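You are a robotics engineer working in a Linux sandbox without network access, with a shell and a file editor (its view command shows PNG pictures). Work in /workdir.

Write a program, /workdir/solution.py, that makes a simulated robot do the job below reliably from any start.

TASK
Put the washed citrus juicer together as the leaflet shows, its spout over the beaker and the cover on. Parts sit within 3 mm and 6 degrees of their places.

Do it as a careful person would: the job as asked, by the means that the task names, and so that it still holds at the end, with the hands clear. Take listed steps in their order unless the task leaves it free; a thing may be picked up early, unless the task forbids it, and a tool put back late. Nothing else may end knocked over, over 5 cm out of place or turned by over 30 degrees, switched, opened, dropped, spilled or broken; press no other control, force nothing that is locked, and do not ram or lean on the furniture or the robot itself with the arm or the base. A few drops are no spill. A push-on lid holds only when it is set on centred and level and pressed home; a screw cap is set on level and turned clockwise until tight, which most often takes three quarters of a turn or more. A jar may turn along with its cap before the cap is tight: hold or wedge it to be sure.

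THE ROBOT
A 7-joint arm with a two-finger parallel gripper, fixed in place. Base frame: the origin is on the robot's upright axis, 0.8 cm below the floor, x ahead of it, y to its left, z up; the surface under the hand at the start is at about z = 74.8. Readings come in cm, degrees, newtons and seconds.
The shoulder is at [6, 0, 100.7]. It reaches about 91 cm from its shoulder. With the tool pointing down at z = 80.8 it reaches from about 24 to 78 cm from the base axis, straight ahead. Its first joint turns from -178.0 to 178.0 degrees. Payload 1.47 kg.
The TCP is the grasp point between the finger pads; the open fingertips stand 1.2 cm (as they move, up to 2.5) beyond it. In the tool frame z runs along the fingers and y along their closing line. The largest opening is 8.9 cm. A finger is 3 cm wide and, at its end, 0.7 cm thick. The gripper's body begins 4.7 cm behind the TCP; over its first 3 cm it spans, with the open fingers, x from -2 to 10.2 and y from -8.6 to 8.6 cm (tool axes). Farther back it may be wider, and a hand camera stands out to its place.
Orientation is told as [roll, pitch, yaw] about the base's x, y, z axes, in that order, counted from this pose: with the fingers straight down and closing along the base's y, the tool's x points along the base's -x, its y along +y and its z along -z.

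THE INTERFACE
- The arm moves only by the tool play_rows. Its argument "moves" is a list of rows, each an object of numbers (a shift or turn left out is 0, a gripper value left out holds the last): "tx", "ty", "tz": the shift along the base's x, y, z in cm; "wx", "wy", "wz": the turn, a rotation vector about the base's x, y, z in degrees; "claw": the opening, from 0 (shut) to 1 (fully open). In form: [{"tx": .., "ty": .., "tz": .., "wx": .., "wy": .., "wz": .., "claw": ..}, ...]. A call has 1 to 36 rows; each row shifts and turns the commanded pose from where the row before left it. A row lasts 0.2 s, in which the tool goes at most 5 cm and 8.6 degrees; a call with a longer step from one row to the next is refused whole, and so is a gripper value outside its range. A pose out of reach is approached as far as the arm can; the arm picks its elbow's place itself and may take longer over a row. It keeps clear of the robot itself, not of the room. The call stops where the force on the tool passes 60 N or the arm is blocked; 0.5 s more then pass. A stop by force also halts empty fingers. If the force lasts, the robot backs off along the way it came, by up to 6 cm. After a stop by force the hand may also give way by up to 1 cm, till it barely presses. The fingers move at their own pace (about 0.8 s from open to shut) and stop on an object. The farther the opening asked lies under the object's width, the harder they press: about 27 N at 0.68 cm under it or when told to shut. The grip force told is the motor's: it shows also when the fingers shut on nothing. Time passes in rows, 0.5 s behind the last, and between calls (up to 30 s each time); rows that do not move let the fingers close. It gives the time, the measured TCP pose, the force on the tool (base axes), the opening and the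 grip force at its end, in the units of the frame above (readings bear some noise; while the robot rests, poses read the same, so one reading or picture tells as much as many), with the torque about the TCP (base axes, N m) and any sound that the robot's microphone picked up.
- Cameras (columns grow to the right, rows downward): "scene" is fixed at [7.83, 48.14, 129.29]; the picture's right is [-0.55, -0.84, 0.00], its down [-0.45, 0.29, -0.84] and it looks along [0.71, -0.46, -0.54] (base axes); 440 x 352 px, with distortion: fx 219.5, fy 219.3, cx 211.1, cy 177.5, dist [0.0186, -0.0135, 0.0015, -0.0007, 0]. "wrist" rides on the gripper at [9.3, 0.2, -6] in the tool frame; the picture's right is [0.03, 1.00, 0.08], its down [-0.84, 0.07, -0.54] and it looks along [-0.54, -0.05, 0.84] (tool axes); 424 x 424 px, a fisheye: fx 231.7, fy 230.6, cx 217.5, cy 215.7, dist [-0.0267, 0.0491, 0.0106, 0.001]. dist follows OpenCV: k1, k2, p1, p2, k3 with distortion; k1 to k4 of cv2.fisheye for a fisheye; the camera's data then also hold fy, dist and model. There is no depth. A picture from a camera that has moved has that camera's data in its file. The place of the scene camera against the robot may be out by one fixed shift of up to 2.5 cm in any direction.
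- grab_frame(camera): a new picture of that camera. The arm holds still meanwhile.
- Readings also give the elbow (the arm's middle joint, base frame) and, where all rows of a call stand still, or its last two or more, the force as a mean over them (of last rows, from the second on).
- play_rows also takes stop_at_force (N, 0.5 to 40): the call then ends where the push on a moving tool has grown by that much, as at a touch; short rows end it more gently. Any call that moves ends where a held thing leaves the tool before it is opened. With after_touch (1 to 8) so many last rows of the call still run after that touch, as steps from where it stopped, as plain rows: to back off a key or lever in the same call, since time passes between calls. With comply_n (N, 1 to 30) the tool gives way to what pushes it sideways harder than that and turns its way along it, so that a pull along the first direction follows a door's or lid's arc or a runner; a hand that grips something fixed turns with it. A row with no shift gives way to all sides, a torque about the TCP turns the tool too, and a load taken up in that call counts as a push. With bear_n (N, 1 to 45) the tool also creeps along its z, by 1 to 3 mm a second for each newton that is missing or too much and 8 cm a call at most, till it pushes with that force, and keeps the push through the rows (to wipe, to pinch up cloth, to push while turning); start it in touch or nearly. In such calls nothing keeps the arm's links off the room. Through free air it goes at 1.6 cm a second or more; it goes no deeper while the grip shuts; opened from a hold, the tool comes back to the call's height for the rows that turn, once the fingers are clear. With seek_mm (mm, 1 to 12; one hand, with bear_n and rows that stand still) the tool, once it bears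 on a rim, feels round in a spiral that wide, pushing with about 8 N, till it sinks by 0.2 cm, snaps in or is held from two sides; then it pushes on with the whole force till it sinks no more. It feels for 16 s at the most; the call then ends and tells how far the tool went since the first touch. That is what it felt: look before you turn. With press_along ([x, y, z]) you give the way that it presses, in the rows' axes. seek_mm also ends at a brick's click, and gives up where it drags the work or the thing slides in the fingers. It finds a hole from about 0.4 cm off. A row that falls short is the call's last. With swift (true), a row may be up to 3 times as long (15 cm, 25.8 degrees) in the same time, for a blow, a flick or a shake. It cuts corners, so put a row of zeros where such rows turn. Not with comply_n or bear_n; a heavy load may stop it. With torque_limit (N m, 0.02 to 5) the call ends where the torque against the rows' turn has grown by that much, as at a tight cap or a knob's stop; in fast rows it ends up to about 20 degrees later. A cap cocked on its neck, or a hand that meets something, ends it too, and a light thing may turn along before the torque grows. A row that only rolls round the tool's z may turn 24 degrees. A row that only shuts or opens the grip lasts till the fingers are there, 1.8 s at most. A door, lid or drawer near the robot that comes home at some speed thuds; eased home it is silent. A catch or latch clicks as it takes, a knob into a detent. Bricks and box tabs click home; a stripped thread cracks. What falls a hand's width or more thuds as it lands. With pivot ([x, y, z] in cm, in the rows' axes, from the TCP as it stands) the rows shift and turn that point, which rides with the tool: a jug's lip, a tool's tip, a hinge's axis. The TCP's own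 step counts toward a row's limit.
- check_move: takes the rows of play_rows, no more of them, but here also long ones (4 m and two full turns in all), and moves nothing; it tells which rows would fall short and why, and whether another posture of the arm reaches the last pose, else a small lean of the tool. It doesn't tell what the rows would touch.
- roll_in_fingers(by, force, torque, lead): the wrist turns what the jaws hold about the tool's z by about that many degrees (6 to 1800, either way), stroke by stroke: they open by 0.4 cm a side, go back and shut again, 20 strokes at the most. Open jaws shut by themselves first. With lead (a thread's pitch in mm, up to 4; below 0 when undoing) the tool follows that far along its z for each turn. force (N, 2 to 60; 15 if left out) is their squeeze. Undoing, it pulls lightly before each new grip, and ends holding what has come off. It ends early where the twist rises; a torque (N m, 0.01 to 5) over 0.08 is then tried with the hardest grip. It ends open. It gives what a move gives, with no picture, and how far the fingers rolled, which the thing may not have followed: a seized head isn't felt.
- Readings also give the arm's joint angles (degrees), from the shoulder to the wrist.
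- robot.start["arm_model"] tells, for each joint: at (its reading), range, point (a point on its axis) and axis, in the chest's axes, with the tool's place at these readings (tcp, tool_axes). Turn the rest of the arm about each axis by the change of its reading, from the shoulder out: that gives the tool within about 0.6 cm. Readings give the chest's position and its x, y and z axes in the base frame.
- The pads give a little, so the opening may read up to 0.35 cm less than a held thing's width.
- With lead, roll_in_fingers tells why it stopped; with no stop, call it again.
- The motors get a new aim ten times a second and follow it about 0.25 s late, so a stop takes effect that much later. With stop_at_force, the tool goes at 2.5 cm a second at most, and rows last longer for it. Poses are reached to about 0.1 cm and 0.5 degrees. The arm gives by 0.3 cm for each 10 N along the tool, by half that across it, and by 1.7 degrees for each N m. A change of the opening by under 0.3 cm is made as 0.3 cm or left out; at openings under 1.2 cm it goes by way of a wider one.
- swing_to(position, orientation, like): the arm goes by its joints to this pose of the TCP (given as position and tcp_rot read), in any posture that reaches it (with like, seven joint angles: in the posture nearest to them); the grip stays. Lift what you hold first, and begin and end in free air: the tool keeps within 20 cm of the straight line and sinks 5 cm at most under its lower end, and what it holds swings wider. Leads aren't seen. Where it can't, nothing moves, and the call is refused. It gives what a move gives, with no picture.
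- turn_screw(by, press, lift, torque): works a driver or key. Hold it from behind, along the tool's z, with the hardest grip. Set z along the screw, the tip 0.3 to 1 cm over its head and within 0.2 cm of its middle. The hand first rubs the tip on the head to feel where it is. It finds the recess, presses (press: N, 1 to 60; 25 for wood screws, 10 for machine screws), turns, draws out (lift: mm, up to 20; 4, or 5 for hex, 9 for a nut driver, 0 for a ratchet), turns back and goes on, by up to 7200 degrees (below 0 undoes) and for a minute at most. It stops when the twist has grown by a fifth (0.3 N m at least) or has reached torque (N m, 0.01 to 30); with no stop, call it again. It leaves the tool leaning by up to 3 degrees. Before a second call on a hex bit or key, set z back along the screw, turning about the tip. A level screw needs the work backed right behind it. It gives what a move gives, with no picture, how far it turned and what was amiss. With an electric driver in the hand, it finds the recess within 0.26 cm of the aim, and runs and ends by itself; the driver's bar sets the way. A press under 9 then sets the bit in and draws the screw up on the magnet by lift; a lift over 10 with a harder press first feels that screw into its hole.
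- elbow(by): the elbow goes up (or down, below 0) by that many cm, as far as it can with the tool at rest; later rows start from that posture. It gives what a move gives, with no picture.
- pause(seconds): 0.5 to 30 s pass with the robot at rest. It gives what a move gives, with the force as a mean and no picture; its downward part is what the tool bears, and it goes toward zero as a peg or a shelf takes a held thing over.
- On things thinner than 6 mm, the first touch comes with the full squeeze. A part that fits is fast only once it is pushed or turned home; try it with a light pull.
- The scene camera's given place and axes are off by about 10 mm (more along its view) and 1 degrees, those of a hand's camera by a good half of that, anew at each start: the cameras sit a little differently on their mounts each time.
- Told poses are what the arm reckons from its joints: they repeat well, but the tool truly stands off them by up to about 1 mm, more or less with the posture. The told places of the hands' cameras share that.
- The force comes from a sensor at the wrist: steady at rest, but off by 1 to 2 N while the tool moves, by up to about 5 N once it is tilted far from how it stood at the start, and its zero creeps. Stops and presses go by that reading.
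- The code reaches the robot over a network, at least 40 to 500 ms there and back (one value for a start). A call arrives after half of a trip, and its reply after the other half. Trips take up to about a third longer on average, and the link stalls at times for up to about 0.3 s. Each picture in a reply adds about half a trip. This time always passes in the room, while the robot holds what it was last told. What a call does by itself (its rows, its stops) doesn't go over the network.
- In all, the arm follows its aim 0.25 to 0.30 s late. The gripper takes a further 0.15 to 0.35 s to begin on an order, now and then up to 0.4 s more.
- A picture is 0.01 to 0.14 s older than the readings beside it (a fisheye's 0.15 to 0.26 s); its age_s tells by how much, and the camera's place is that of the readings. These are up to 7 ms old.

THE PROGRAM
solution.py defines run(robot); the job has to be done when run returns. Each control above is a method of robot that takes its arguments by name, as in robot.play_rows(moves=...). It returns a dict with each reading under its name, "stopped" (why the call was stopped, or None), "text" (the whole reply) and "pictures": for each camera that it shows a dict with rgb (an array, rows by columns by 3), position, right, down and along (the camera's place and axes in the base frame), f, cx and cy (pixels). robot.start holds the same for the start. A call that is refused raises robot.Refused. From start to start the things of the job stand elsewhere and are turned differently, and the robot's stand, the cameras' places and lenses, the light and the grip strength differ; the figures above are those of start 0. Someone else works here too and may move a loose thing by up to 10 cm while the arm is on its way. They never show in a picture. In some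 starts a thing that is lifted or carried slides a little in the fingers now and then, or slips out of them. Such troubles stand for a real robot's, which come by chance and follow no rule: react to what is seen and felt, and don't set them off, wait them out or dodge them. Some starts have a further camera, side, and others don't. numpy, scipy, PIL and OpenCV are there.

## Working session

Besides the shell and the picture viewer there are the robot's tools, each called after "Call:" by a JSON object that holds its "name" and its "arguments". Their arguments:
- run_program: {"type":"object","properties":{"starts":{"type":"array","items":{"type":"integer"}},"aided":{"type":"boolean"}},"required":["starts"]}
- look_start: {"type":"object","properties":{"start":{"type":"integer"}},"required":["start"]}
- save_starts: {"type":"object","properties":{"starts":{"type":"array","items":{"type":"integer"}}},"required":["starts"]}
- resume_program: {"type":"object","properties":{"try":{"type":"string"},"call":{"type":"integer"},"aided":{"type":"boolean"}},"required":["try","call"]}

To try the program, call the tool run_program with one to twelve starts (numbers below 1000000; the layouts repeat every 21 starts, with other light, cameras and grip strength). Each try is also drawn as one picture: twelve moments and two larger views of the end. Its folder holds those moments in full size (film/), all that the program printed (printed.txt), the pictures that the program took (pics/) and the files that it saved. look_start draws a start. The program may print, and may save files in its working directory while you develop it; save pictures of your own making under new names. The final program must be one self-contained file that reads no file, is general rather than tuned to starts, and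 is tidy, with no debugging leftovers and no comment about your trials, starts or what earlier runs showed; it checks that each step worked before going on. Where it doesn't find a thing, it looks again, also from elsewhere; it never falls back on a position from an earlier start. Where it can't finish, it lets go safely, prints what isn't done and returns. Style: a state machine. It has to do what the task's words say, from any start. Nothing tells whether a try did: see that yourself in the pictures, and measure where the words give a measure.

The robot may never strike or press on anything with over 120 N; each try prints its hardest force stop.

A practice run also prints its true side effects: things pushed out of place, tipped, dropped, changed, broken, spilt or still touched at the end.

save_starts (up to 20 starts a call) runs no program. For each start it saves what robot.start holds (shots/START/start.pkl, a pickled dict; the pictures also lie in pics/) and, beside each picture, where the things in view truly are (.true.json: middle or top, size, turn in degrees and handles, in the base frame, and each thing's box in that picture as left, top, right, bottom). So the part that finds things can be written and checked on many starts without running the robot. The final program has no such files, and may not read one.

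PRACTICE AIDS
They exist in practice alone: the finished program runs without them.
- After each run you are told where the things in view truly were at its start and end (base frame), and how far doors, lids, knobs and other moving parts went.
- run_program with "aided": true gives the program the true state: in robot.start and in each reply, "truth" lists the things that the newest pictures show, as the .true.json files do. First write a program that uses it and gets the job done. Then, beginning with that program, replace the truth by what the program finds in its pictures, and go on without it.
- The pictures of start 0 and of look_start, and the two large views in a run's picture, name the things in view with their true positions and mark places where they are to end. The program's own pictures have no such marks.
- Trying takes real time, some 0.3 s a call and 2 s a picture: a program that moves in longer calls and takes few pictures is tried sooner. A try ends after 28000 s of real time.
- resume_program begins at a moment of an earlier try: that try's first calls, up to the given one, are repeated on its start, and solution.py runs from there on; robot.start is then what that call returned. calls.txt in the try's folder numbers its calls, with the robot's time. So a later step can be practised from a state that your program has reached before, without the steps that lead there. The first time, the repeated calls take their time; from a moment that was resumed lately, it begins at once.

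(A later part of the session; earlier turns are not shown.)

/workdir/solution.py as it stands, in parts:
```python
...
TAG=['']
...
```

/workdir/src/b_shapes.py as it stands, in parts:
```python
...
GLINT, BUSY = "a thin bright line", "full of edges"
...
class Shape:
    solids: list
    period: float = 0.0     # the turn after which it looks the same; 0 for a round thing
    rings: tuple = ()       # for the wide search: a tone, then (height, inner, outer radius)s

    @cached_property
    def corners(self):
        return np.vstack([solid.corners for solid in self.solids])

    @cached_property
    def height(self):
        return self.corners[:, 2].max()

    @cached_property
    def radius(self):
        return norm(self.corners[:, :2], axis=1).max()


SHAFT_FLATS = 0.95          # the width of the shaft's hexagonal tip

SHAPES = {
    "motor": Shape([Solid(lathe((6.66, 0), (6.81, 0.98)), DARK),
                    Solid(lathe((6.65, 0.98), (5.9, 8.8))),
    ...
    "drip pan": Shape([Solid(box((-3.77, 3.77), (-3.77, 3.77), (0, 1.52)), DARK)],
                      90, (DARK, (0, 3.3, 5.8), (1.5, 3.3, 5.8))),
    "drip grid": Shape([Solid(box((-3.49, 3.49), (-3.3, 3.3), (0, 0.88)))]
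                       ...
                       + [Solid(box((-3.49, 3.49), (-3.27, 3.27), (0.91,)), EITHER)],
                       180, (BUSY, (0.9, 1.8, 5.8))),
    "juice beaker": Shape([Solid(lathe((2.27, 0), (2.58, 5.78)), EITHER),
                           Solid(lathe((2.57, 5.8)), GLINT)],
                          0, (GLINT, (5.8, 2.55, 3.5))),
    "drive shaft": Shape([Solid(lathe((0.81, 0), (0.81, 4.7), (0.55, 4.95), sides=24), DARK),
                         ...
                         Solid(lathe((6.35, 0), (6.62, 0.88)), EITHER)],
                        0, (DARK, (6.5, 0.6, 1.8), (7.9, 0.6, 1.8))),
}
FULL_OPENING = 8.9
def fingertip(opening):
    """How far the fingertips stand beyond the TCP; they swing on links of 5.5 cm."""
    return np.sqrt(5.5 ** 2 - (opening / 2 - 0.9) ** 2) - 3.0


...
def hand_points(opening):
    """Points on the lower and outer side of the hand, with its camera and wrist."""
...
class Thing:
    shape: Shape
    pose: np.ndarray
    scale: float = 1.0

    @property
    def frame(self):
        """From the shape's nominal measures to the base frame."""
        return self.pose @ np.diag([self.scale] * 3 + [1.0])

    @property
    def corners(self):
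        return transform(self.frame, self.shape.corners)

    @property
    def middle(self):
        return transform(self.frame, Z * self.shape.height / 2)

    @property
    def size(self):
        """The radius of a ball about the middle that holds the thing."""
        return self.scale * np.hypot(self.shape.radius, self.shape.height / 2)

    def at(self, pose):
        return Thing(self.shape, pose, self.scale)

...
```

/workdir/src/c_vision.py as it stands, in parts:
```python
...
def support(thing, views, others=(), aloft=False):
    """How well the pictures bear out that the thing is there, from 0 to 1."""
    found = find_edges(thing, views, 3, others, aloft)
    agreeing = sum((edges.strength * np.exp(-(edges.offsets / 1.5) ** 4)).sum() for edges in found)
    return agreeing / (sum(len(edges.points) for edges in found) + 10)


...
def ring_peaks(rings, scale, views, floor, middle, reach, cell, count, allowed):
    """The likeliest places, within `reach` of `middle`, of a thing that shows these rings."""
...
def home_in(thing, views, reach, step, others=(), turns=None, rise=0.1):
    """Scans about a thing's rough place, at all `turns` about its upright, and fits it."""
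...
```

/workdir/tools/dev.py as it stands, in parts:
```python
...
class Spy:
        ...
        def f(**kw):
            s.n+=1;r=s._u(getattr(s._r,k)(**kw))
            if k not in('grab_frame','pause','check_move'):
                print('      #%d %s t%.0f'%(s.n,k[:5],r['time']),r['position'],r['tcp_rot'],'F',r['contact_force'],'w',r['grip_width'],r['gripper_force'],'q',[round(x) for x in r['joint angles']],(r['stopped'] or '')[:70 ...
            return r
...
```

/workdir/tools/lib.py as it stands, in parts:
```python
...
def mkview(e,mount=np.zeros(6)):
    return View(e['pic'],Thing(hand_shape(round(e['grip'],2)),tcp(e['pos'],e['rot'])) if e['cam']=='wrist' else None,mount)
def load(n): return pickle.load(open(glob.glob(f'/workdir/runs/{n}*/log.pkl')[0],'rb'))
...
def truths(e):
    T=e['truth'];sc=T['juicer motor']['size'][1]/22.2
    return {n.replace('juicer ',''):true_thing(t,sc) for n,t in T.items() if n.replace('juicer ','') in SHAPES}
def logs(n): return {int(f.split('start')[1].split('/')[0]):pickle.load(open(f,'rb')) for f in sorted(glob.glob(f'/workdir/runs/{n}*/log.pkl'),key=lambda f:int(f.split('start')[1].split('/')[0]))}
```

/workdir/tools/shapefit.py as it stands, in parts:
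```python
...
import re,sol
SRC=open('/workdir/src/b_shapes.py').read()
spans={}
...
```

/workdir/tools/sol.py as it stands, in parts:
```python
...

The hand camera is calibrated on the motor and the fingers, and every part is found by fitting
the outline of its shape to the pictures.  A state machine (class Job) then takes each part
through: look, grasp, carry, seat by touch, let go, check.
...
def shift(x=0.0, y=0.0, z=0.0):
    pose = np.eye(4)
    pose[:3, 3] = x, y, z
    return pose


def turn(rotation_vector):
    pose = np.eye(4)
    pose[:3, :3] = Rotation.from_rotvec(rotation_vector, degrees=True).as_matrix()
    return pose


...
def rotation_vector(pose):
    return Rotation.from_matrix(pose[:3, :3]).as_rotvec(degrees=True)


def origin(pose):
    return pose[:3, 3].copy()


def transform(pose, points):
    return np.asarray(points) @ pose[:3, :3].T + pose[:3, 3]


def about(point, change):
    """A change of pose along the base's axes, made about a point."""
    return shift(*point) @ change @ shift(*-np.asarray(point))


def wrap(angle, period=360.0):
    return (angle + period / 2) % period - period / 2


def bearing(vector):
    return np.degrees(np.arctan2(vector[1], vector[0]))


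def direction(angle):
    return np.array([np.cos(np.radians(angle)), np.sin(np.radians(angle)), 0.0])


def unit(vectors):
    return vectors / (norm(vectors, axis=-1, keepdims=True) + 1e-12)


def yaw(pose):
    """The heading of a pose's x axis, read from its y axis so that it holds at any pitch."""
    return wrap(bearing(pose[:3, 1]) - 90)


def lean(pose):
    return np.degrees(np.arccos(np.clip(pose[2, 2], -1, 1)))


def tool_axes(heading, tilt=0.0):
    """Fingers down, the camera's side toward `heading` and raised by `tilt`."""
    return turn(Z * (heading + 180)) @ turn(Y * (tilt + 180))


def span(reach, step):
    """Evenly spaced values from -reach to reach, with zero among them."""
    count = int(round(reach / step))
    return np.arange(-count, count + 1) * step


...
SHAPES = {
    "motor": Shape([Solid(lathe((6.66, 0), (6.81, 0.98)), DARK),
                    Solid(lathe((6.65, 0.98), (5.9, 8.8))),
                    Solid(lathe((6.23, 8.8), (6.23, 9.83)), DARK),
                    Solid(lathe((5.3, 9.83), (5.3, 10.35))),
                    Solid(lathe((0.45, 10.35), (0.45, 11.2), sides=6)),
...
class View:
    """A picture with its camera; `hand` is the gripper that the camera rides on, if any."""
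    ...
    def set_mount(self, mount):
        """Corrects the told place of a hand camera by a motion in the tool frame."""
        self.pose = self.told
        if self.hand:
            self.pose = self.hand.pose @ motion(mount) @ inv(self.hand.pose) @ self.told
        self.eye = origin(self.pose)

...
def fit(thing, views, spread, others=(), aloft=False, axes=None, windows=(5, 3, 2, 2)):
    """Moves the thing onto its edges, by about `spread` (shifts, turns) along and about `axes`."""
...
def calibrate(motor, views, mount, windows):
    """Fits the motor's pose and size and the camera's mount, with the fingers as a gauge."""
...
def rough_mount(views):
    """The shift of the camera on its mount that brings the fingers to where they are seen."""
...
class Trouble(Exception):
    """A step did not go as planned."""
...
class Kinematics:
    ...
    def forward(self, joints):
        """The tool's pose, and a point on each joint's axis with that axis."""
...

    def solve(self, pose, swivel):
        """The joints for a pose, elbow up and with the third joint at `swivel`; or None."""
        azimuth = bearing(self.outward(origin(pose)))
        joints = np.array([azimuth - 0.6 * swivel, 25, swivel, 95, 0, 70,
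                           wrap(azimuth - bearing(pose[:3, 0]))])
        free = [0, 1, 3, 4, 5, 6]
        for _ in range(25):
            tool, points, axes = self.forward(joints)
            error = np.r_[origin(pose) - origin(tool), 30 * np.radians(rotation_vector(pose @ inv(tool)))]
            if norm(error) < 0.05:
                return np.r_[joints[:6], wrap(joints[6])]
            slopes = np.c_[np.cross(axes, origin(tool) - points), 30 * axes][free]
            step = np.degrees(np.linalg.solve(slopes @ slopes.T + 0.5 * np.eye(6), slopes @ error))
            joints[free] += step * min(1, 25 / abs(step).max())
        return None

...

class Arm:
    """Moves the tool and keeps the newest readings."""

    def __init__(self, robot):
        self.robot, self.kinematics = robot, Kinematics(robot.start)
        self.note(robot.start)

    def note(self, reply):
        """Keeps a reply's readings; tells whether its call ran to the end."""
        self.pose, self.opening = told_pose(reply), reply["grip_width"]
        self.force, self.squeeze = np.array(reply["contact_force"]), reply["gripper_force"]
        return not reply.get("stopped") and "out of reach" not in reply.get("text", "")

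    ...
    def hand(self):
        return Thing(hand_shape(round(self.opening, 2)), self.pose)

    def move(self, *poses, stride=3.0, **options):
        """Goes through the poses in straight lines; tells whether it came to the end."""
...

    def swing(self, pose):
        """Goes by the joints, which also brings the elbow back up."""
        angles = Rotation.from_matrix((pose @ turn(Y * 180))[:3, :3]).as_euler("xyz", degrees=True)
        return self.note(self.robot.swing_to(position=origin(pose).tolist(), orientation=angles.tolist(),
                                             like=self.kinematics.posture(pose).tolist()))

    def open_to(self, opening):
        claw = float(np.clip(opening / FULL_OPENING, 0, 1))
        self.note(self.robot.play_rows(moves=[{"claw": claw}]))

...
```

```bash
cd /workdir && cat > tools/t5.py <<'E'
from lib import *
A=logs('013');C=pickle.load(open('v/cal.pkl','rb'))
ORDER=['pulp strainer','large reamer','juice bowl','drip pan','drip grid','dust cover','small reamer','juice beaker','drive shaft']
R={n:[] for n in ORDER}
for s,L in A.items():
    T=truths(L[-1]);tm=T['motor'];V=[mkview(e,C[s][2]) for e in L if 'over' in e['tag']];t0=time.time()
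    found=[tm];floor=tm.pose[2,3]+.4
    for n in ORDER:
        res=[]
        for k in (0,3):
            vs=V[k:k+3];mid=np.array([6,0,0])+65*direction(bearing(origin(tm.pose)-[6,0,0])+(27 if k else -27))
            def allowed(p): return np.all([norm((p-origin(f.pose))[...,:2],axis=-1)>f.shape.corners[:,0].max()+SHAPES[n].corners[:,0].max()-1 for f in found],0)
            for i,p in enumerate(ring_peaks(SHAPES[n].rings,tm.scale,vs,floor,mid,26,.3,5,allowed)):
                t=home_in(Thing(SHAPES[n],shift(*p),tm.scale),vs,1.2,.2,found)
                res.append((support(t,vs,found),norm((origin(t.pose)-origin(T[n].pose))[:2]),wrap(yaw(t.pose)-yaw(T[n].pose),SHAPES[n].period or 1e-3),i,t))
        res.sort(key=lambda r:-r[0]);good=[r for r in res if r[1]<.5];bad=[r for r in res if r[1]>=.5]
        R[n].append([*(good[0][:4] if good else (0,9,0,9)),*(bad[0][:2] if bad else (0,0))]);found.append(res[0][4] if res[0][1]<.5 else T[n])
print(time.time()-t0)
for n in ORDER:
    a=np.array(R[n]);print(n,'\n true',a[:,0],'rank',a[:,3].astype(int),'\n false',a[:,4],'d',a[:,5].round().astype(int),'err %.2f yaw %.1f'%(a[:,1].max(),abs(a[:,2]).max()))
E
python tools/t5.py
```

```text
11.029994249343872
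pulp strainer 
 true [0.91 0.91 0.9  0.92 0.92 0.94 0.93 0.94 0.93 0.93 0.93 0.91] rank [0 0 0 0 0 0 0 0 0 0 0 0] 
 false [0.21 0.15 0.24 0.12 0.2  0.25 0.21 0.16 0.19 0.11 0.29 0.22] d [89  7 95  7 94 91 88  7  4 50 68 88] err 0.18 yaw 0.0
large reamer 
 true [0.91 0.92 0.9  0.87 0.87 0.89 0.9  0.88 0.87 0.9  0.91 0.9 ] rank [0 0 0 0 0 0 0 0 0 0 0 0] 
 false [0.28 0.27 0.29 0.29 0.28 0.31 0.26 0.27 0.27 0.24 0.29 0.26] d [75 28 79 72 28 71 71 31 40 73 67 72] err 0.15 yaw 0.0
juice bowl 
 true [0.88 0.89 0.91 0.92 0.83 0.84 0.89 0.91 0.85 0.84 0.85 0.81] rank [0 0 0 0 0 0 0 0 0 0 0 0] 
 false [0.3  0.36 0.3  0.27 0.34 0.27 0.34 0.41 0.31 0.35 0.35 0.33] d [57 20 15 15 78 14 75 73 65 14 68 71] err 0.23 yaw 161.6
drip pan 
 true [0.89 0.94 0.87 0.94 0.93 0.85 0.91 0.93 0.92 0.87 0.95 0.85] rank [0 0 0 0 0 0 0 0 0 0 0 0] 
 false [0.48 0.47 0.45 0.56 0.55 0.58 0.43 0.48 0.51 0.68 0.54 0.44] d [52  5 76 79 26 24  6 23 35 26  3 58] err 0.15 yaw 0.7
drip grid 
 true [0.95 0.96 0.   0.97 0.97 0.95 0.97 0.96 0.96 0.92 0.97 0.96] rank [3 0 9 1 1 0 0 0 1 2 0 0] 
 false [0.67 0.46 0.5  0.29 0.86 0.5  0.29 0.36 0.52 0.83 0.48 0.35] d [ 2  4  3 31  1  3 50 61  3  1 18 59] err 9.00 yaw 0.5
dust cover 
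 true [0.69 0.71 0.57 0.55 0.79 0.75 0.77 0.73 0.65 0.79 0.85 0.8 ] rank [0 0 0 0 0 0 0 0 0 0 0 0] 
 false [0.35 0.35 0.28 0.3  0.34 0.33 0.34 0.31 0.36 0.27 0.4  0.35] d [16 66 68 70 13 14 14 15 55 12 15 14] err 0.24 yaw 0.0
small reamer 
 true [0.72 0.76 0.82 0.79 0.81 0.78 0.76 0.83 0.84 0.86 0.8  0.74] rank [0 0 0 0 0 0 0 0 0 0 0 0] 
 false [0.44 0.41 0.52 0.34 0.4  0.44 0.41 0.42 0.36 0.39 0.37 0.42] d [27 32 46 35 34  9 31 34 10 41 25 45] err 0.17 yaw 0.0
juice beaker 
 true [0.58 0.6  0.44 0.53 0.65 0.61 0.52 0.81 0.56 0.58 0.64 0.6 ] rank [0 0 0 0 0 0 0 0 0 0 0 0] 
 false [0.3  0.3  0.3  0.32 0.3  0.27 0.39 0.26 0.31 0.24 0.35 0.3 ] d [16 29 23 22 50 52 21 46 42 20 56 17] err 0.19 yaw 0.0
drive shaft 
 true [0.76 0.8  0.72 0.77 0.76 0.78 0.74 0.8  0.8  0.82 0.77 0.79] rank [0 0 0 0 0 0 0 0 0 0 0 0] 
 false [0.5  0.44 0.48 0.4  0.4  0.5  0.45 0.39 0.43 0.51 0.45 0.48] d [34 51 49 35 33 29 36 36 47 44 34 34] err 0.12 yaw 0.0
```

```bash
cd /workdir && python - <<'E'
f='src/d_arm.py';s=open(f).read()
a=s.index('    def solve(');b=s.index('class Arm')
s=s[:a]+'''    def solve(self, pose, joints, fixed):
        """The joints for a pose, starting from the given ones and keeping one fixed; or None."""
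        joints, free = np.array(joints, float), np.arange(7) != fixed
        for _ in range(25):
            tool, points, axes = self.forward(joints)
            twist = np.radians(rotation_vector(pose @ inv(tool)))
            error = np.r_[origin(pose) - origin(tool), 30 * twist]
            if norm(error) < 0.05:
                return wrap(joints)
            slopes = np.c_[np.cross(axes, origin(tool) - points), 30 * axes][free]
            step = np.degrees(np.linalg.solve(slopes @ slopes.T + 0.5 * np.eye(6), slopes @ error))
            joints[free] += step * min(1, 25 / abs(step).max())
        return None

    def elbow_up(self, pose, bend=35):
        """The joints for a pose with the elbow up and bent by at least `bend`; or None."""
        azimuth = bearing(self.outward(origin(pose)))
        joints = self.solve(pose, [azimuth, 25, 0, 95, 0, 70, azimuth - bearing(pose[:3, 0])], 2)
        return None if joints is None or joints[3] < bend else joints

    def posture(self, pose, bend=35):
        """As `elbow_up`, but with the elbow aside where the wrist would pass its limit."""
        joints = self.elbow_up(pose, bend)
        if joints is None or abs(joints[6]) < self.limits[6, 1] - 1:
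            return joints
        joints[6] = np.sign(joints[6]) * (self.limits[6, 1] - 4)
        asides = [self.solve(pose, joints + [-swivel, 0, swivel, 0, 0, 0, 0], 6) for swivel in (60, -60)]
        return min((aside for aside in asides if aside is not None
                    and np.all((aside > self.limits[:, 0]) & (aside < self.limits[:, 1]))),
                   key=lambda aside: norm(aside - joints), default=None)

    def drawn_in(self, pose):
        """The pose, moved toward the shoulder as far as is needed to reach it."""
        inward = -unit(self.outward(origin(pose)))
        for distance in np.arange(0, 45):
            if self.elbow_up(shift(*inward * distance) @ pose) is not None:
                return shift(*inward * distance) @ pose
        raise Trouble("a pose is out of reach")


'''+s[b:]
s=s.replace('''        self.force, self.squeeze = np.array(reply["contact_force"]), reply["gripper_force"]
''','''        self.joints, self.squeeze = np.array(reply["joint angles"]), reply["gripper_force"]
''')
a=s.index('    def swing(');b=s.index('    def open_to')
s=s[:a]+'''    def feel(self, *poses, stride=0.5, force=4.0):
        """As `move`, but slowly, and stopping at a touch."""
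        return self.move(*poses, stride=stride, stop_at_force=force)

    def swing(self, pose, joints):
        """Goes by the joints; tells whether it arrived."""
        angles = Rotation.from_matrix((pose @ turn(Y * 180))[:3, :3]).as_euler("xyz", degrees=True)
        return self.note(self.robot.swing_to(position=origin(pose).tolist(),
                                             orientation=angles.tolist(), like=joints.tolist()))

'''+s[b:]
open(f,'w').write(s)
f='src/b_shapes.py';s=open(f).read()
s=s.replace('''    rings: tuple = ()       # for the wide search: a tone, then (height, inner, outer radius)s
''','''    rings: tuple = ()       # for the wide search: a tone, then (height, inner, outer radius)s
    proof: float = 0.6      # the support from which it counts as found
''')
s=s.replace("(1.5, 3.3, 5.8))),","(1.5, 3.3, 5.8)), 0.72),").replace("(0.9, 1.8, 5.8))),","(0.9, 1.8, 5.8)), 0.72),").replace("(5.8, 2.55, 3.5))),","(5.8, 2.55, 3.5)), 0.42),").replace("(7.9, 0.6, 1.8))),","(7.9, 0.6, 1.8)), 0.46),")
open(f,'w').write(s)
E
cat > src/e_bench.py <<'E'

# ---------------------------------------------------------------------------------------------
# The bench: what stands where, and how the hand gets about over it
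# ---------------------------------------------------------------------------------------------

TRAY_FLOOR = 0.4            # above the table
HEADROOM = 3.0              # between the highest thing and whatever travels over it


class Bench:
    def __init__(self, arm, start):
        self.arm, self.kinematics = arm, arm.kinematics
        self.things = {}
        self.seated = []
        self.load = None                    # what the fingers hold, in the tool frame
        self.mount = np.zeros(6)
        self.camera = transform(inv(arm.pose), start["pictures"]["wrist"]["position"])
        self.fixed_cameras = [np.array(picture["position"])
                              for name, picture in start["pictures"].items() if name != "wrist"]

    @property
    def motor(self):
        return self.things["motor"]

    @property
    def table(self):
        return self.motor.pose[2, 3]

    @property
    def held(self):
        return self.load.at(self.arm.pose @ self.load.pose)

    def others(self, *names):
        return [thing for name, thing in self.things.items() if name not in names]

    def place_motor(self, motor):
        """Notes the motor's new place; the parts on it go along."""
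        for name in self.seated:
            thing = self.things[name]
            self.things[name] = thing.at(motor.pose @ inv(self.motor.pose) @ thing.pose)
        self.things["motor"] = motor

    # Getting about

    def underside(self, pose):
        """The height of the lowest point of the hand and its load."""
        points = hand_points(2.0)
        if self.load:
            points = np.vstack([points, self.load.corners])
        return transform(pose, points)[:, 2].min()

    def ascent(self, pose, headroom=HEADROOM):
        """The way up from a pose until all is cleared; it bends inward where the reach ends."""
        top = max((thing.top for thing in self.things.values()), default=0)
        rise = max(0, top + headroom - self.underside(pose))
        return [self.kinematics.drawn_in(shift(z=height) @ pose)
                for height in np.linspace(0, rise, 2 + int(rise / 2.5))[1:]]

    def rise(self, headroom=HEADROOM):
        way = self.ascent(self.arm.pose, headroom)
        if way[-1][2, 3] > self.arm.pose[2, 3] + 0.3 and not self.arm.move(*way):
            raise Trouble("the hand was stopped on its way up")

    def travel(self, pose):
        """Goes up, and across to where the way down to the pose begins."""
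        for headroom in (HEADROOM, HEADROOM + 6):
            self.rise(headroom)
            goal = self.ascent(pose, headroom)[-1]
            joints = self.kinematics.posture(goal)
            if joints is None:
                raise Trouble("no posture of the arm suits")
            heights = [self.underside(self.kinematics.forward(between)[0])
                       for between in np.linspace(self.arm.joints, joints, 12)]
            if min(heights) > min(heights[0], heights[-1]) - HEADROOM / 2:
                break
        if not self.arm.swing(goal, joints):
            raise Trouble("the hand was stopped on its way across")

    def descend(self, pose):
        if not self.arm.feel(*self.ascent(pose)[-2::-1], pose):
            raise Trouble("the hand was stopped on its way down")

    def awkwardness(self, pose, opening, thing, name):
        """How tight it is to take or set down the thing with the tool at this pose."""
        others = self.others(name)
        tops = [other.top for other in others
                if norm((other.middle - thing.middle)[:2]) < other.size + thing.size + 3]
        above = shift(z=max(tops + [thing.foot + 1.5]) + 1.5 - thing.foot) @ pose
        postures = [self.kinematics.posture(end, bend=42) for end in (pose, above)]
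        if any(joints is None for joints in postures):
            return np.inf
        points = transform(pose, hand_points(opening))
        room = min(other.distance(points) for other in others)
        if room < 0:
            return np.inf
        corners = np.vstack([other.corners for other in self.things.values()] + [self.explored])
        sides = ConvexHull(corners[:, :2]).equations
        overhang = (points[:, :2] @ sides[:, :2].T + sides[:, 2]).max()
        wrist = transform(above, Z * np.arange(-30, 0, 5)[:, None])
        to_camera = min((norm(wrist - eye, axis=1).min() for eye in self.fixed_cameras), default=99)
        joints = abs(np.array(postures))
        return np.maximum([4 * (1.5 - room), 0.3 * overhang, 0.5 * (16 - to_camera),
                           0.05 * (55 - joints[:, 3].min()), 0.2 * (25 - joints[:, 5].min()),
                           0.002 * joints[:, 6].max(), 0.06 * (joints[:, 6].max() - 135)], 0).sum()

    # Looking

    def look(self):
        picture = self.arm.picture()
        return View(picture, self.arm.hand, self.mount)

    def look_at(self, point, side, tilt, distance):
        """A view of the point, with the camera turned by `side` from the far side of the hand."""
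        heading = bearing(self.kinematics.outward(point)) + side
        sight = self.camera + distance * unit(np.array([-0.45, 0, 0.9]))
        self.travel(shift(*point) @ tool_axes(heading, tilt) @ shift(*-sight))
        return self.look()

    def look_over(self, point, variation=0):
        """Three views of the place about a point, with the hand kept on the motor's side."""
        outward = self.kinematics.outward
        side = 1 if np.cross(outward(point), outward(self.motor.middle))[2] > 0 else -1
        return [self.look_at(point, side * (angle + variation), tilt, distance)
                for angle, tilt, distance in ((130, 0, 35), (70, 5, 33), (0, 32, 33))]

    def confirm(self, name, views, spread=0.5):
        """Fits a thing that should stand where it was; tells whether it does."""
        thing, others = self.things[name], self.others(name) + ([self.held] if self.load else [])
        aloft = name in self.seated
        seen = fit(thing, views, [spread, spread, 0, 0, 0, 3 if thing.shape.period else 0], others, aloft)
        score = support(seen, views, others, aloft)
        trace("confirm", name, round(score, 2), origin(seen.pose) - origin(thing.pose), thing=(name, seen))  # DEV
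        if score < 0.7 * thing.shape.proof:
            return False
        self.things[name] = seen
        return True

    def search(self, name, views, middle, reach):
        """The best match for an upright loose part about `middle`, if it is good enough."""
        shape, scale, others = SHAPES[name], self.motor.scale, self.others(name)

        def vacant(places):
            return np.all([norm((places - origin(other.pose))[..., :2], axis=-1)
                           > other.shape.girth + shape.girth - 1 for other in others], axis=0)

        peaks = ring_peaks(shape.rings, scale, views, self.table + TRAY_FLOOR, middle, reach, 0.3, 4, vacant)
        doubt = 3.6 if shape.rings[0] == BUSY else 1.2
        found = [home_in(Thing(shape, shift(*peak), scale), views, doubt, 0.2, others) for peak in peaks]
        scores = [support(thing, views, others) for thing in found]
        if found: trace("search", name, np.round(scores, 2), thing=(name, found[np.argmax(scores)]))  # DEV
        return found[np.argmax(scores)] if max(scores, default=0) > shape.proof else None

    def search_motor(self, view, floor, scale):
        """The motor and its support, by the best match in one view."""
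        def in_reach(places):
            distance = norm(self.kinematics.outward(places), axis=-1)
            return (distance > 25) & (distance < 82)

        shape, ahead = SHAPES["motor"], self.kinematics.shoulder + 25 * X
        found = [home_in(Thing(shape, shift(*peak), scale), [view], 1.5, 0.5,
                         turns=np.arange(0, 360, 15), rise=2)
                 for peak in ring_peaks(shape.rings, scale, [view], floor, ahead, 75, 0.7, 4, in_reach)]
        return max(((support(thing, [view]), thing) for thing in found),
                   key=lambda match: match[0], default=(0, None))

E
cat > src/f_job.py <<'E'

# ---------------------------------------------------------------------------------------------
# The parts, in the leaflet's order; measures at nominal size
# ---------------------------------------------------------------------------------------------

@dataclass
class Part:
    name: str
    base: str               # what it is lined up with
    seat: tuple             # y and z of its foot in the motor's frame
    entry: float            # how far above its seat it first meets what it fits
    period: float           # the turn after which it fits again; 0 if any turn fits
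    width: float            # between the pads
    tips: float             # height of the fingertips above its foot
    pivot: float            # height at which tilted fingers cross its middle
    tilts: tuple = (0, 10, 20)
    headings: tuple = tuple(range(0, 360, 15))      # of the camera's side, in its frame
    wall: float = 0.0       # radius of the wall, if it is pinched by that
    sink: float = 0.0       # how far it has to slide down by itself, beyond the fingers' reach

    def grasps(self, scale):
        """The tool's poses in the part's frame, each with its tilt."""
        for tilt, heading, side in product(self.tilts, self.headings, {self.wall, -self.wall}):
            slant = np.radians(tilt)
            depth = ((self.pivot - self.tips) * scale - 1.45 * np.sin(slant)) / np.cos(slant)
            yield (turn(Z * heading) @ shift(0, side * scale, self.pivot * scale) @ tool_axes(0, tilt)
                   @ shift(z=depth - fingertip(self.width * scale))), tilt

    def opening(self, scale):
        return min(FULL_OPENING, round(self.width * scale + 2, 1))


PARTS = [
    Part("drip pan", "motor", (-11.17, 0.67), 0.65, 90, 7.7, 0.72, 1.8, headings=(0, 90, 180, 270)),
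    Part("drip grid", "drip pan", (-11.17, 0.95), 1.45, 180, 7.0, 1.6, 3.0, headings=(90, 270)),
    Part("juice beaker", "motor", (-11.17, 1.86), 1.8, 0, 5.2, 3.8, 5.5, (0, 10, 20, 30)),
    Part("drive shaft", "motor", (0, 9.85), 1.4, 60, 0.95, 5.2, 6.5, (0, 10, 20, 30)),
    Part("juice bowl", "motor", (0, 9.87), 1.4, 360, 0.3, 2.7, 3.9, (0, 10, 20, 30, 40), wall=5.9),
    Part("pulp strainer", "juice bowl", (0, 11.2), 3.6, 0, 0.3, 0.9, 1.4, wall=5.45, sink=2.9),
    Part("small reamer", "drive shaft", (0, 14.77), 1.8, 60, 3.57, 0.22, 2.5),
    Part("large reamer", "small reamer", (0, 14.73), 2.0, 0, 5.43, 0.22, 2.5),
    Part("dust cover", "juice bowl", (0, 14.2), 0.7, 0, 2.28, 6.65, 8.4, (0, 10, 20, 30, 40)),
]
SEATS = {"motor": (0, 0), **{part.name: part.seat for part in PARTS}}


# ---------------------------------------------------------------------------------------------
# The job
# ---------------------------------------------------------------------------------------------

NOMINAL_TABLE = 74.5        # only a first guess for the search, which fits the height
TROUBLES_ALLOWED = 6        # for each part


class Job:
    """The state machine.  Each state is a method that returns the next one, or None at the end."""

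    def __init__(self, robot):
        self.robot, self.arm = robot, Arm(robot)
        self.bench = Bench(self.arm, robot.start)
        self.troubles = 0
        self.motor_views = []
        self.grasp = self.spin = None

    def run(self):
        state = self.find_motor
        while state:
            trace("STATE", state.__name__, self.part.name if self.left else "", tag=True)  # DEV
            try:
                state = state()
            except (Trouble, self.robot.Refused) as trouble:
                print(f"{state.__name__}: {trouble}")
                trace("TROUBLE", trouble)  # DEV
                self.troubles += 1
                state = self.recover if self.troubles <= TROUBLES_ALLOWED else None
        if self.left:
            print("Not done: " + ", ".join(part.name for part in self.left))
        else:
            print("The juicer is put together.")

    @property
    def left(self):
        return [part for part in PARTS if part.name not in self.bench.seated]

    @property
    def part(self):
        return self.left[0]

    @property
    def scale(self):
        return self.bench.motor.scale

    def seat(self, spin):
        """Where the part in turn belongs."""
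        motor, base = self.bench.motor, self.bench.things[self.part.base]
        off_centre = origin(base.pose) - transform(motor.frame, (0, *SEATS[self.part.base]))
        return (shift(*off_centre[:2]) @ motor.pose @ shift(0, *np.multiply(self.part.seat, self.scale))
                @ turn(Z * spin))

    def best_spin(self, grasp):
        """The least awkward of the turns at which the part fits, with its awkwardness."""
        part = self.part

        def awkwardness(spin):
            thing = Thing(SHAPES[part.name], shift(z=part.sink * self.scale + 0.2) @ self.seat(spin), self.scale)
            return self.bench.awkwardness(thing.pose @ grasp, part.opening(self.scale), thing, part.name)

        return min((awkwardness(spin), spin) for spin in range(0, 360, part.period or 30))

    # States: finding things

    def find_motor(self):
        bench, pictures = self.bench, self.robot.start["pictures"]
        views = [View(pictures["scene"]), View(pictures["wrist"], self.arm.hand)]
        score, motor = max((bench.search_motor(view, NOMINAL_TABLE, 1.03) for view in views), key=lambda match: match[0])
        bench.things["motor"] = motor
        return self.calibrate_camera

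    def calibrate_camera(self):
        bench = self.bench
        views = [bench.look_at(bench.motor.middle, *vantage)
                 for vantage in ((125, 0, 26), (0, 5, 32), (-125, 0, 24))]
        mount = rough_mount(views)
        for view in views:
            view.set_mount(mount)
        motor = home_in(bench.motor, views, 4.5, 0.5, turns=np.arange(0, 360, 10), rise=2)
        motor, mount = calibrate(motor, views, mount, (10, 7, 5, 4, 3, 2, 2, 2))
        trace("calibrate", mount, [round(support(motor, [view]), 2) for view in views], thing=("motor", motor))  # DEV
        if min(support(motor, [view]) for view in views) < 0.7:
            bench.things["motor"] = bench.search_motor(views[-1], NOMINAL_TABLE, 1.03)[1]
            return self.calibrate_camera
        bench.things["motor"], bench.mount, self.motor_views = motor, mount, views
        return self.survey

    def survey(self):
        bench = self.bench
        azimuth = bearing(bench.kinematics.outward(origin(bench.motor.pose)))
        foot = np.r_[bench.kinematics.shoulder[:2], bench.table + 2]
        places = [foot + 65 * direction(azimuth + side) for side in (27, -27)]
        sights = [bench.look_over(place) for place in places]
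        views = self.motor_views + [view for view in sum(sights, []) if support(bench.motor, [view]) > 0.5]
        bench.things["motor"], bench.mount = calibrate(bench.motor, views, bench.mount, (3, 2, 2, 2))
        trace("calibrate", bench.mount, len(views), bench.motor.scale, thing=("motor", bench.motor))  # DEV
        for view in sum(sights, []):
            view.set_mount(bench.mount)
        for part in sorted(self.left, key=lambda part: -SHAPES[part.name].girth):
            found = [(thing, views) for place, views in zip(places, sights)
                     if (thing := bench.search(part.name, views, place, 26))]
            if found:
                bench.things[part.name] = max(found, key=lambda match: support(*match, bench.others()))[0]
        bench.explored = np.vstack([thing.corners for thing in bench.others()] + [foot])
        return self.approach

    def find_part(self):
        bench, name = self.bench, self.part.name
        place = origin(bench.things[name].pose)
        place[2] = bench.table + 2
        views = bench.look_over(place)
        thing = bench.search(name, views, place, 26)
        if not thing:
            self.troubles += 3
            raise Trouble(f"the {name} is not to be seen")
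        bench.things[name] = thing
        return self.approach

    # States: one part

    def approach(self):
        bench, part = self.bench, self.part
        thing, opening = bench.things[part.name], part.opening(self.scale)
        picks = sorted(((bench.awkwardness(thing.pose @ grasp, opening, thing, part.name) + 0.08 * tilt, grasp)
                        for grasp, tilt in part.grasps(self.scale)), key=lambda pick: pick[0])
        cost, self.grasp = min(((cost + self.best_spin(grasp)[0], grasp) for cost, grasp in picks[:40]),
                               key=lambda plan: plan[0])
        trace("plan", round(cost, 1), "tilt", round(180 - lean(self.grasp)))  # DEV
        if np.isinf(cost):
            raise Trouble(f"there is no way to take the {part.name}")
        bench.travel(thing.pose @ self.grasp)
        if not bench.confirm(part.name, [bench.look()]):
            raise Trouble(f"the {part.name} is not where it was")
        self.arm.open_to(opening)
        return self.take

    def take(self):
        arm, bench, part = self.arm, self.bench, self.part
        above = (SHAPES[part.name].height - part.tips) * self.scale + 1
        bench.descend(shift(z=above) @ bench.things[part.name].pose @ self.grasp)
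        for _ in range(2):
            if not bench.confirm(part.name, [bench.look()]):
                raise Trouble(f"the {part.name} is not where it was")
            if not arm.feel(bench.things[part.name].pose @ self.grasp):
                raise Trouble(f"the hand met something at the {part.name}")
        thing = bench.things[part.name]
        if part.name == "drive shaft":
            thing = self.square_to_flats(thing)
        arm.open_to(part.width * self.scale - 0.7)
        if arm.squeeze < 5 or not -0.3 < arm.opening - part.width * self.scale < 0.6:
            raise Trouble(f"the fingers did not close on the {part.name}")
        hold = inv(arm.pose) @ thing.pose
        hold[1, 3] = inv(self.grasp)[1, 3]
        bench.load = bench.things.pop(part.name).at(hold)
        self.width = arm.opening
        self.watch_load(bench.look())
        return self.carry

    def square_to_flats(self, shaft):
        """Gauges the shaft's hexagon from three sides, and turns the fingers onto two flats."""
        arm, start, widths = self.arm, self.arm.pose, []
        probes, flats = np.array([0, 20, -20]), span(30, 0.5)
        for angle in probes:
            if angle and not arm.feel(about(origin(shaft.pose), turn(Z * angle)) @ start):
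                raise Trouble("the hand met something at the drive shaft")
            arm.open_to(0.3)
            widths.append(arm.opening)
            arm.open_to(2.5)
        expected = (SHAFT_FLATS * self.scale / np.cos(np.pi / 6)
                    * np.cos(np.radians(30 - abs(wrap(probes - flats[:, None], 60)))))
        angle = flats[(expected - widths).std(axis=1).argmin()]
        if not arm.feel(about(origin(shaft.pose), turn(Z * angle)) @ start):
            raise Trouble("the hand met something at the drive shaft")
        shaft = shaft.at(shift(*origin(shaft.pose)) @ turn(Z * bearing(arm.pose[:3, 1])))
        trace("flats", widths, angle, thing=("drive shaft", shaft))  # DEV
        return shaft

    def watch_load(self, view):
        arm, bench, part = self.arm, self.bench, self.part
        if arm.opening < self.width - 0.35:
            raise Trouble(f"the {part.name} slipped out of the fingers")
        pads = arm.pose @ shift(z=fingertip(arm.opening) - 0.5)
        seen = fit(bench.held, [view], [0.5, 0.2, 0.5, 0, 5, 0], bench.others(), True, pads, (8, 5, 3, 2, 2))
        change = inv(pads) @ seen.pose @ inv(bench.held.pose) @ pads
        trace("load", round(support(bench.held, [view], bench.others(), True), 2), round(support(seen, [view], bench.others(), True), 2), origin(change), rotation_vector(change), thing=(part.name, bench.held))  # DEV

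    def carry(self):
        arm, bench, part = self.arm, self.bench, self.part
        bench.rise()
        self.watch_load(bench.look())
        self.spin = self.best_spin(inv(bench.load.pose))[1]
        bench.travel(self.seat(self.spin) @ inv(bench.load.pose))
        view = bench.look()
        self.watch_load(view)
        bench.confirm(part.base, [view])
        bench.descend(shift(z=part.entry * self.scale + 0.8) @ self.seat(self.spin) @ inv(bench.load.pose))
        return self.fit_in

    def fit_in(self):
        arm, bench, part = self.arm, self.bench, self.part
        view = bench.look()
        self.watch_load(view)
        turns = (0, 15, -15, 30) if part.name == "small reamer" else (0,)
        offsets = [(0, 0, 0)] + [0.17 * direction(a) for a in (90, 270, 0, 180)] + [0.26 * direction(a) for a in (45, 135, 225, 315)]
        for offset, angle in product(offsets, turns):
            home = self.seat(self.spin) @ shift(*offset) @ turn(Z * angle) @ inv(bench.load.pose)
            clear = home[2, 3] + part.entry * self.scale + 0.35
            arm.move(shift(z=clear - arm.pose[2, 3]) @ arm.pose, shift(z=clear - home[2, 3]) @ home, stride=0.5)
            arm.feel(shift(z=part.sink * self.scale - 0.8) @ home, stride=0.15)
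            gap = arm.pose[2, 3] - home[2, 3] - part.sink * self.scale
            trace("gap", round(gap, 2), offset, angle, thing=(part.name, bench.held))  # DEV
            if arm.opening < self.width - 0.35:
                raise Trouble(f"the {part.name} slipped out of the fingers")
            if gap < (0.3 if part.name not in ("drip grid", "juice beaker", "dust cover") else 0.9):
                return self.let_go
        self.troubles += 10
        raise Trouble(f"the {part.name} does not go home")

    def let_go(self):
        arm, bench, part = self.arm, self.bench, self.part
        arm.open_to(part.opening(self.scale))
        bench.things[part.name], bench.load = bench.held, None
        bench.seated.append(part.name)
        bench.rise()
        arm.open_to(FULL_OPENING)
        view = bench.look()
        thing = bench.things[part.name]
        if part.sink:
            thing = bench.things[part.name] = thing.at(shift(z=self.bench.table + part.seat[1] * self.scale - thing.foot) @ thing.pose)
        trace("placed", part.name, round(support(thing, [view], bench.others(part.name), True), 2), thing=(part.name, thing))  # DEV
        self.troubles = 0
        return self.approach if self.left else None

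    def recover(self):
        bench = self.bench
        bench.look()
        if bench.load:
            bench.things[self.part.name], bench.load = bench.held, None
        self.arm.open_to(max(self.arm.opening, self.part.opening(self.scale)))
        bench.rise()
        self.arm.open_to(FULL_OPENING)
        return self.find_part


def run(robot):
    Job(robot).run()
E
python - <<'E'
f='/workdir/src/b_shapes.py';s=open(f).read()
s=s.replace('''        return norm(self.corners[:, :2], axis=1).max()
''','''        return norm(self.corners[:, :2], axis=1).max()

    @cached_property
    def girth(self):
        """Half its width, without tongue or spout."""
        return self.corners[:, 0].max()
''')
s=s.replace('''    @property
    def middle(self):''','''    @property
    def foot(self):
        return self.corners[:, 2].min()

    @property
    def top(self):
        return self.corners[:, 2].max()

    @property
    def middle(self):''')
open(f,'w').write(s)
E
cat > tools/dev.py <<'E'


# ---- development only ----
import pickle, time, traceback
np.set_printoptions(suppress=True,precision=2,linewidth=200,legacy='1.25')
OUT=open('trace.txt','w');TAG=[''];LAST=[None]
def true_pose(n):
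    T=SPY.truth;t=T.get('juicer motor' if n=='motor' else n)
    if not t or 'juicer motor' not in T:return None,None
    s=T['juicer motor']['size'][1]/22.2
    return shift(t['centre'][0],t['centre'][1],t['foot_top_z'][0])@turn(Z*t['yaw'])@shift(0,s*{'motor':4.3,'juice bowl':1.92}.get(n,0)),t
def trace(*a,thing=None,tag=False):
    if tag:TAG[0]=' '.join(a[1:])
    if thing and thing[1]:
        n,th=thing;P,t=true_pose(n)
        if SPY.log:SPY.log[-1].setdefault('est',[]).append((a[0],n,th.pose))
        if P is not None:
            per={'drive shaft':60,'small reamer':60}.get(n,th.shape.period)
            d=origin(th.pose)-origin(P)
            a+=('| err',d,'tool',(d@JOB.arm.pose[:3,:3])[:2],'yaw %.1f'%(wrap(yaw(th.pose)-yaw(P),per) if per else 0),'tilt %.0f/%s'%(lean(th.pose),t['tilt']))
        else:a+=('| at',origin(th.pose),'yaw %.1f lean %.1f'%(yaw(th.pose),lean(th.pose)))
    print(*a,file=OUT,flush=True)
class Spy:
    def __init__(s,r):
        s._r=r;s.start=r.start;s.Refused=r.Refused;s.log=[];s.truth={};s.n=0;s._u(r.start)
    def _u(s,r):
        if 'position' in r:s.last=r
        for x in r.get('truth') or []: s.truth[x['name']]=x
        for c,p in (r.get('pictures') or {}).items():
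            e=dict(tag='%d %s'%(s.n,TAG[0]),cam=c,pic=p,pos=s.last['position'],rot=s.last['tcp_rot'],grip=s.last['grip_width'],truth=dict(s.truth))
            if s.n:
                b=JOB.bench;e.update(mount=b.mount,things={n:(t.pose,t.scale) for n,t in b.things.items()},seated=list(b.seated),load=b.load.pose if b.load else None)
            s.log.append(e)
        return r
    def __getattr__(s,k):
        def f(**kw):
            s.n+=1;r=s._u(getattr(s._r,k)(**kw))
            if k=='grab_frame':trace('      #%d pic %d'%(s.n,len(s.log)-1))
            elif k!='check_move':
                x={a:b for a,b in r.items() if a not in s.start and 'joints allow' not in a and 'stop' not in a and 'mean' not in a}
                if k!='pause' or x:trace('      #%d %s t%.0f'%(s.n,k[:5],r['time']),r['position'],r['tcp_rot'],'F',r['contact_force'],'w',r['grip_width'],r['gripper_force'],'q',[round(x) for x in r['joint angles']],(r['stopped'] or '')[:70],x or '')
            return r
        return f
def run(robot):
    global SPY,JOB
    SPY=Spy(robot)
    try:JOB=Job(SPY);JOB.run()
    finally:
        pickle.dump(SPY.log,open('log.pkl','wb'));trace('calls',SPY.n,'pics',len(SPY.log),'cpu',time.process_time())
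E
echo "def trace(*a,**k): pass
import sol;sol.trace=trace" >> tools/lib.py
cat > tools/mk.sh <<'E'
cd /workdir; cat src/[a-z]_*.py tools/dev.py > solution.py; python -m py_compile solution.py
E
sh tools/mk.sh; df -h . | tail -1
```

```text
/dev/vda        252G  1.8G   80G   3% /
```

Call:
{"name": "run_program", "arguments": {"starts": [1,2,4], "aided": true}}

```text
start 1: the program ran to its end; ended at 145 s after 75 calls; force stops 0; side effects: none; picture: runs/014_start1/film.png
truly, at the start (base frame, cm): juicer motor middle [56.6, -2.2, 78.8], turned -76.0 degrees; drip pan middle [48.1, 19.0, 74.5], turned -46.0 degrees; drip grid middle [45.3, 30.9, 74.9], turned -174.0 degrees; juice beaker middle [56.8, 16.0, 76.5], turned -93.0 degrees; drive shaft middle [46.1, -28.9, 77.0], turned 133.0 degrees; juice bowl middle [63.5, 27.8, 76.1], turned -156.0 degrees; pulp strainer middle [51.0, -41.8, 74.5], turned -97.0 degrees; small reamer middle [54.4, -29.4, 75.3], turned -124.0 degrees; large reamer middle [64.5, -29.2, 76.1], turned 130.0 degrees; dust cover middle [66.1, -43.8, 77.6], turned -91.0 degrees; parts tray middle [56.5, 24.0, 73.9], turned -85.0 degrees
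truly, at the end (base frame, cm): juicer motor middle [56.6, -2.2, 78.8], turned -76.0 degrees; drip pan middle [50.0, -3.8, 74.8], turned 15.0 degrees; drip grid middle [45.3, 30.9, 74.9], turned -174.0 degrees; juice beaker middle [56.8, 16.0, 76.5], turned -93.0 degrees; drive shaft middle [46.1, -28.9, 77.0], turned 133.0 degrees; juice bowl middle [63.5, 27.8, 76.1], turned -156.0 degrees; pulp strainer middle [51.0, -41.8, 74.5], turned -97.0 degrees; small reamer middle [54.4, -29.4, 75.3], turned -124.0 degrees; large reamer middle [64.5, -29.2, 76.1], turned 130.0 degrees; dust cover middle [66.1, -43.8, 77.6], turned -91.0 degrees; parts tray middle [56.5, 24.0, 73.9], turned -85.0 degrees
carry: the hand was stopped on its way down
find_part: the drip pan is not to be seen
find_part: the drip pan is not to be seen
Not done: drip pan, drip grid, juice beaker, drive shaft, juice bowl, pulp strainer, small reamer, large reamer, dust cover

start 2: the program ran to its end; ended at 170 s after 98 calls; force stops 0; side effects: juicer grid is still touched; picture: runs/014_start2/film.png
truly, at the start (base frame, cm): juicer motor middle [63.1, -7.8, 80.4], turned 76.0 degrees; drip pan middle [57.9, 28.0, 75.8], turned 118.0 degrees; drip grid middle [56.4, 14.6, 76.3], turned 32.0 degrees; juice beaker middle [63.2, -31.6, 78.0], turned 125.0 degrees; drive shaft middle [50.6, -30.7, 78.4], turned -61.0 degrees; juice bowl middle [65.4, -44.7, 77.5], turned 60.0 degrees; pulp strainer middle [50.2, -46.3, 75.8], turned -172.0 degrees; small reamer middle [55.4, -32.7, 76.7], turned 127.0 degrees; large reamer middle [65.3, 14.9, 77.5], turned -58.0 degrees; dust cover middle [71.8, 24.5, 79.1], turned -137.0 degrees
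truly, at the end (base frame, cm): juicer motor middle [63.1, -7.8, 80.4], turned 76.0 degrees; drip pan middle [70.2, -9.6, 76.2], turned 166.0 degrees; drip grid middle [70.5, -9.5, 78.5], turned 75.0 degrees; juice beaker middle [63.2, -31.6, 78.0], turned 125.0 degrees; drive shaft middle [50.6, -30.7, 78.4], turned -61.0 degrees; juice bowl middle [65.4, -44.7, 77.5], turned 60.0 degrees; pulp strainer middle [50.2, -46.3, 75.8], turned -172.0 degrees; small reamer middle [55.4, -32.7, 76.7], turned 127.0 degrees; large reamer middle [65.3, 14.9, 77.5], turned -58.0 degrees; dust cover middle [71.8, 24.5, 79.1], turned -137.0 degrees; teal t-shirt middle [92.7, 5.7, 78.9], its own corners (two of the hem, then the upper outer ends) [[83.2, 5.8, 75.0], [94.0, 7.5, 74.7], [83.3, -6.2, 75.7], [86.5, 12.4, 74.6]], the middle of its top edge [103.4, 1.3, 74.9], 12% lying open; parts tray middle [65.8, 21.5, 75.2], turned -94.0 degrees; citrus juicer leaflet middle [88.2, -37.1, 87.8], turned -96.0 degrees; parts tray middle [59.1, -40.5, 75.2], turned -95.0 degrees
fit_in: the drip grid does not go home
Not done: drip grid, juice beaker, drive shaft, juice bowl, pulp strainer, small reamer, large reamer, dust cover

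start 4: the program crashed; ended at 97 s after 57 calls; force stops 0; side effects: none; picture: runs/014_start4/film.png
truly, at the start (base frame, cm): juicer motor middle [55.0, 5.8, 79.2], turned -143.0 degrees; drip pan middle [51.9, 29.5, 74.9], turned 39.0 degrees; drip grid middle [50.7, 39.8, 75.4], turned -51.0 degrees; juice beaker middle [62.1, 24.0, 77.0], turned 16.0 degrees; drive shaft middle [51.1, -20.2, 77.5], turned -136.0 degrees; juice bowl middle [69.0, -32.8, 76.5], turned -102.0 degrees; pulp strainer middle [54.3, -38.5, 75.0], turned -31.0 degrees; small reamer middle [59.2, -21.4, 75.8], turned 150.0 degrees; large reamer middle [69.4, -22.5, 76.5], turned -15.0 degrees; dust cover middle [65.0, 38.8, 78.1], turned 111.0 degrees
truly, at the end (base frame, cm): juicer motor middle [55.0, 5.8, 79.2], turned -143.0 degrees; drip pan middle [51.0, 11.3, 75.3], turned -143.0 degrees; drip grid middle [50.7, 39.8, 75.4], turned -51.0 degrees; juice beaker middle [62.1, 24.0, 77.0], turned 16.0 degrees; juice bowl middle [69.0, -32.8, 76.5], turned -102.0 degrees; pulp strainer middle [54.3, -38.5, 75.0], turned -31.0 degrees; small reamer middle [59.2, -21.4, 75.8], turned 150.0 degrees; large reamer middle [69.4, -22.5, 76.5], turned -15.0 degrees; dust cover middle [65.0, 38.8, 78.1], turned 111.0 degrees; parts tray middle [60.8, 34.1, 74.4], turned -89.0 degrees; teal t-shirt middle [92.5, 20.6, 78.0], its own corners (two of the hem, then the upper outer ends) [[83.1, 19.6, 74.2], [93.5, 22.5, 73.8], [84.6, 7.7, 74.8], [85.5, 26.6, 73.8]], the middle of its top edge [103.6, 17.4, 74.1], 12% lying open
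Traceback (most recent call last):
  File "solution.py", line 1255, in run
    try:JOB=Job(SPY);JOB.run()
                     ~~~~~~~^^
  File "solution.py", line 985, in run
    state = state()
  File "solution.py", line 1085, in approach
    thing, opening = bench.things[part.name], part.opening(self.scale)
                     ~~~~~~~~~~~~^^^^^^^^^^^
KeyError: 'drip grid'
```

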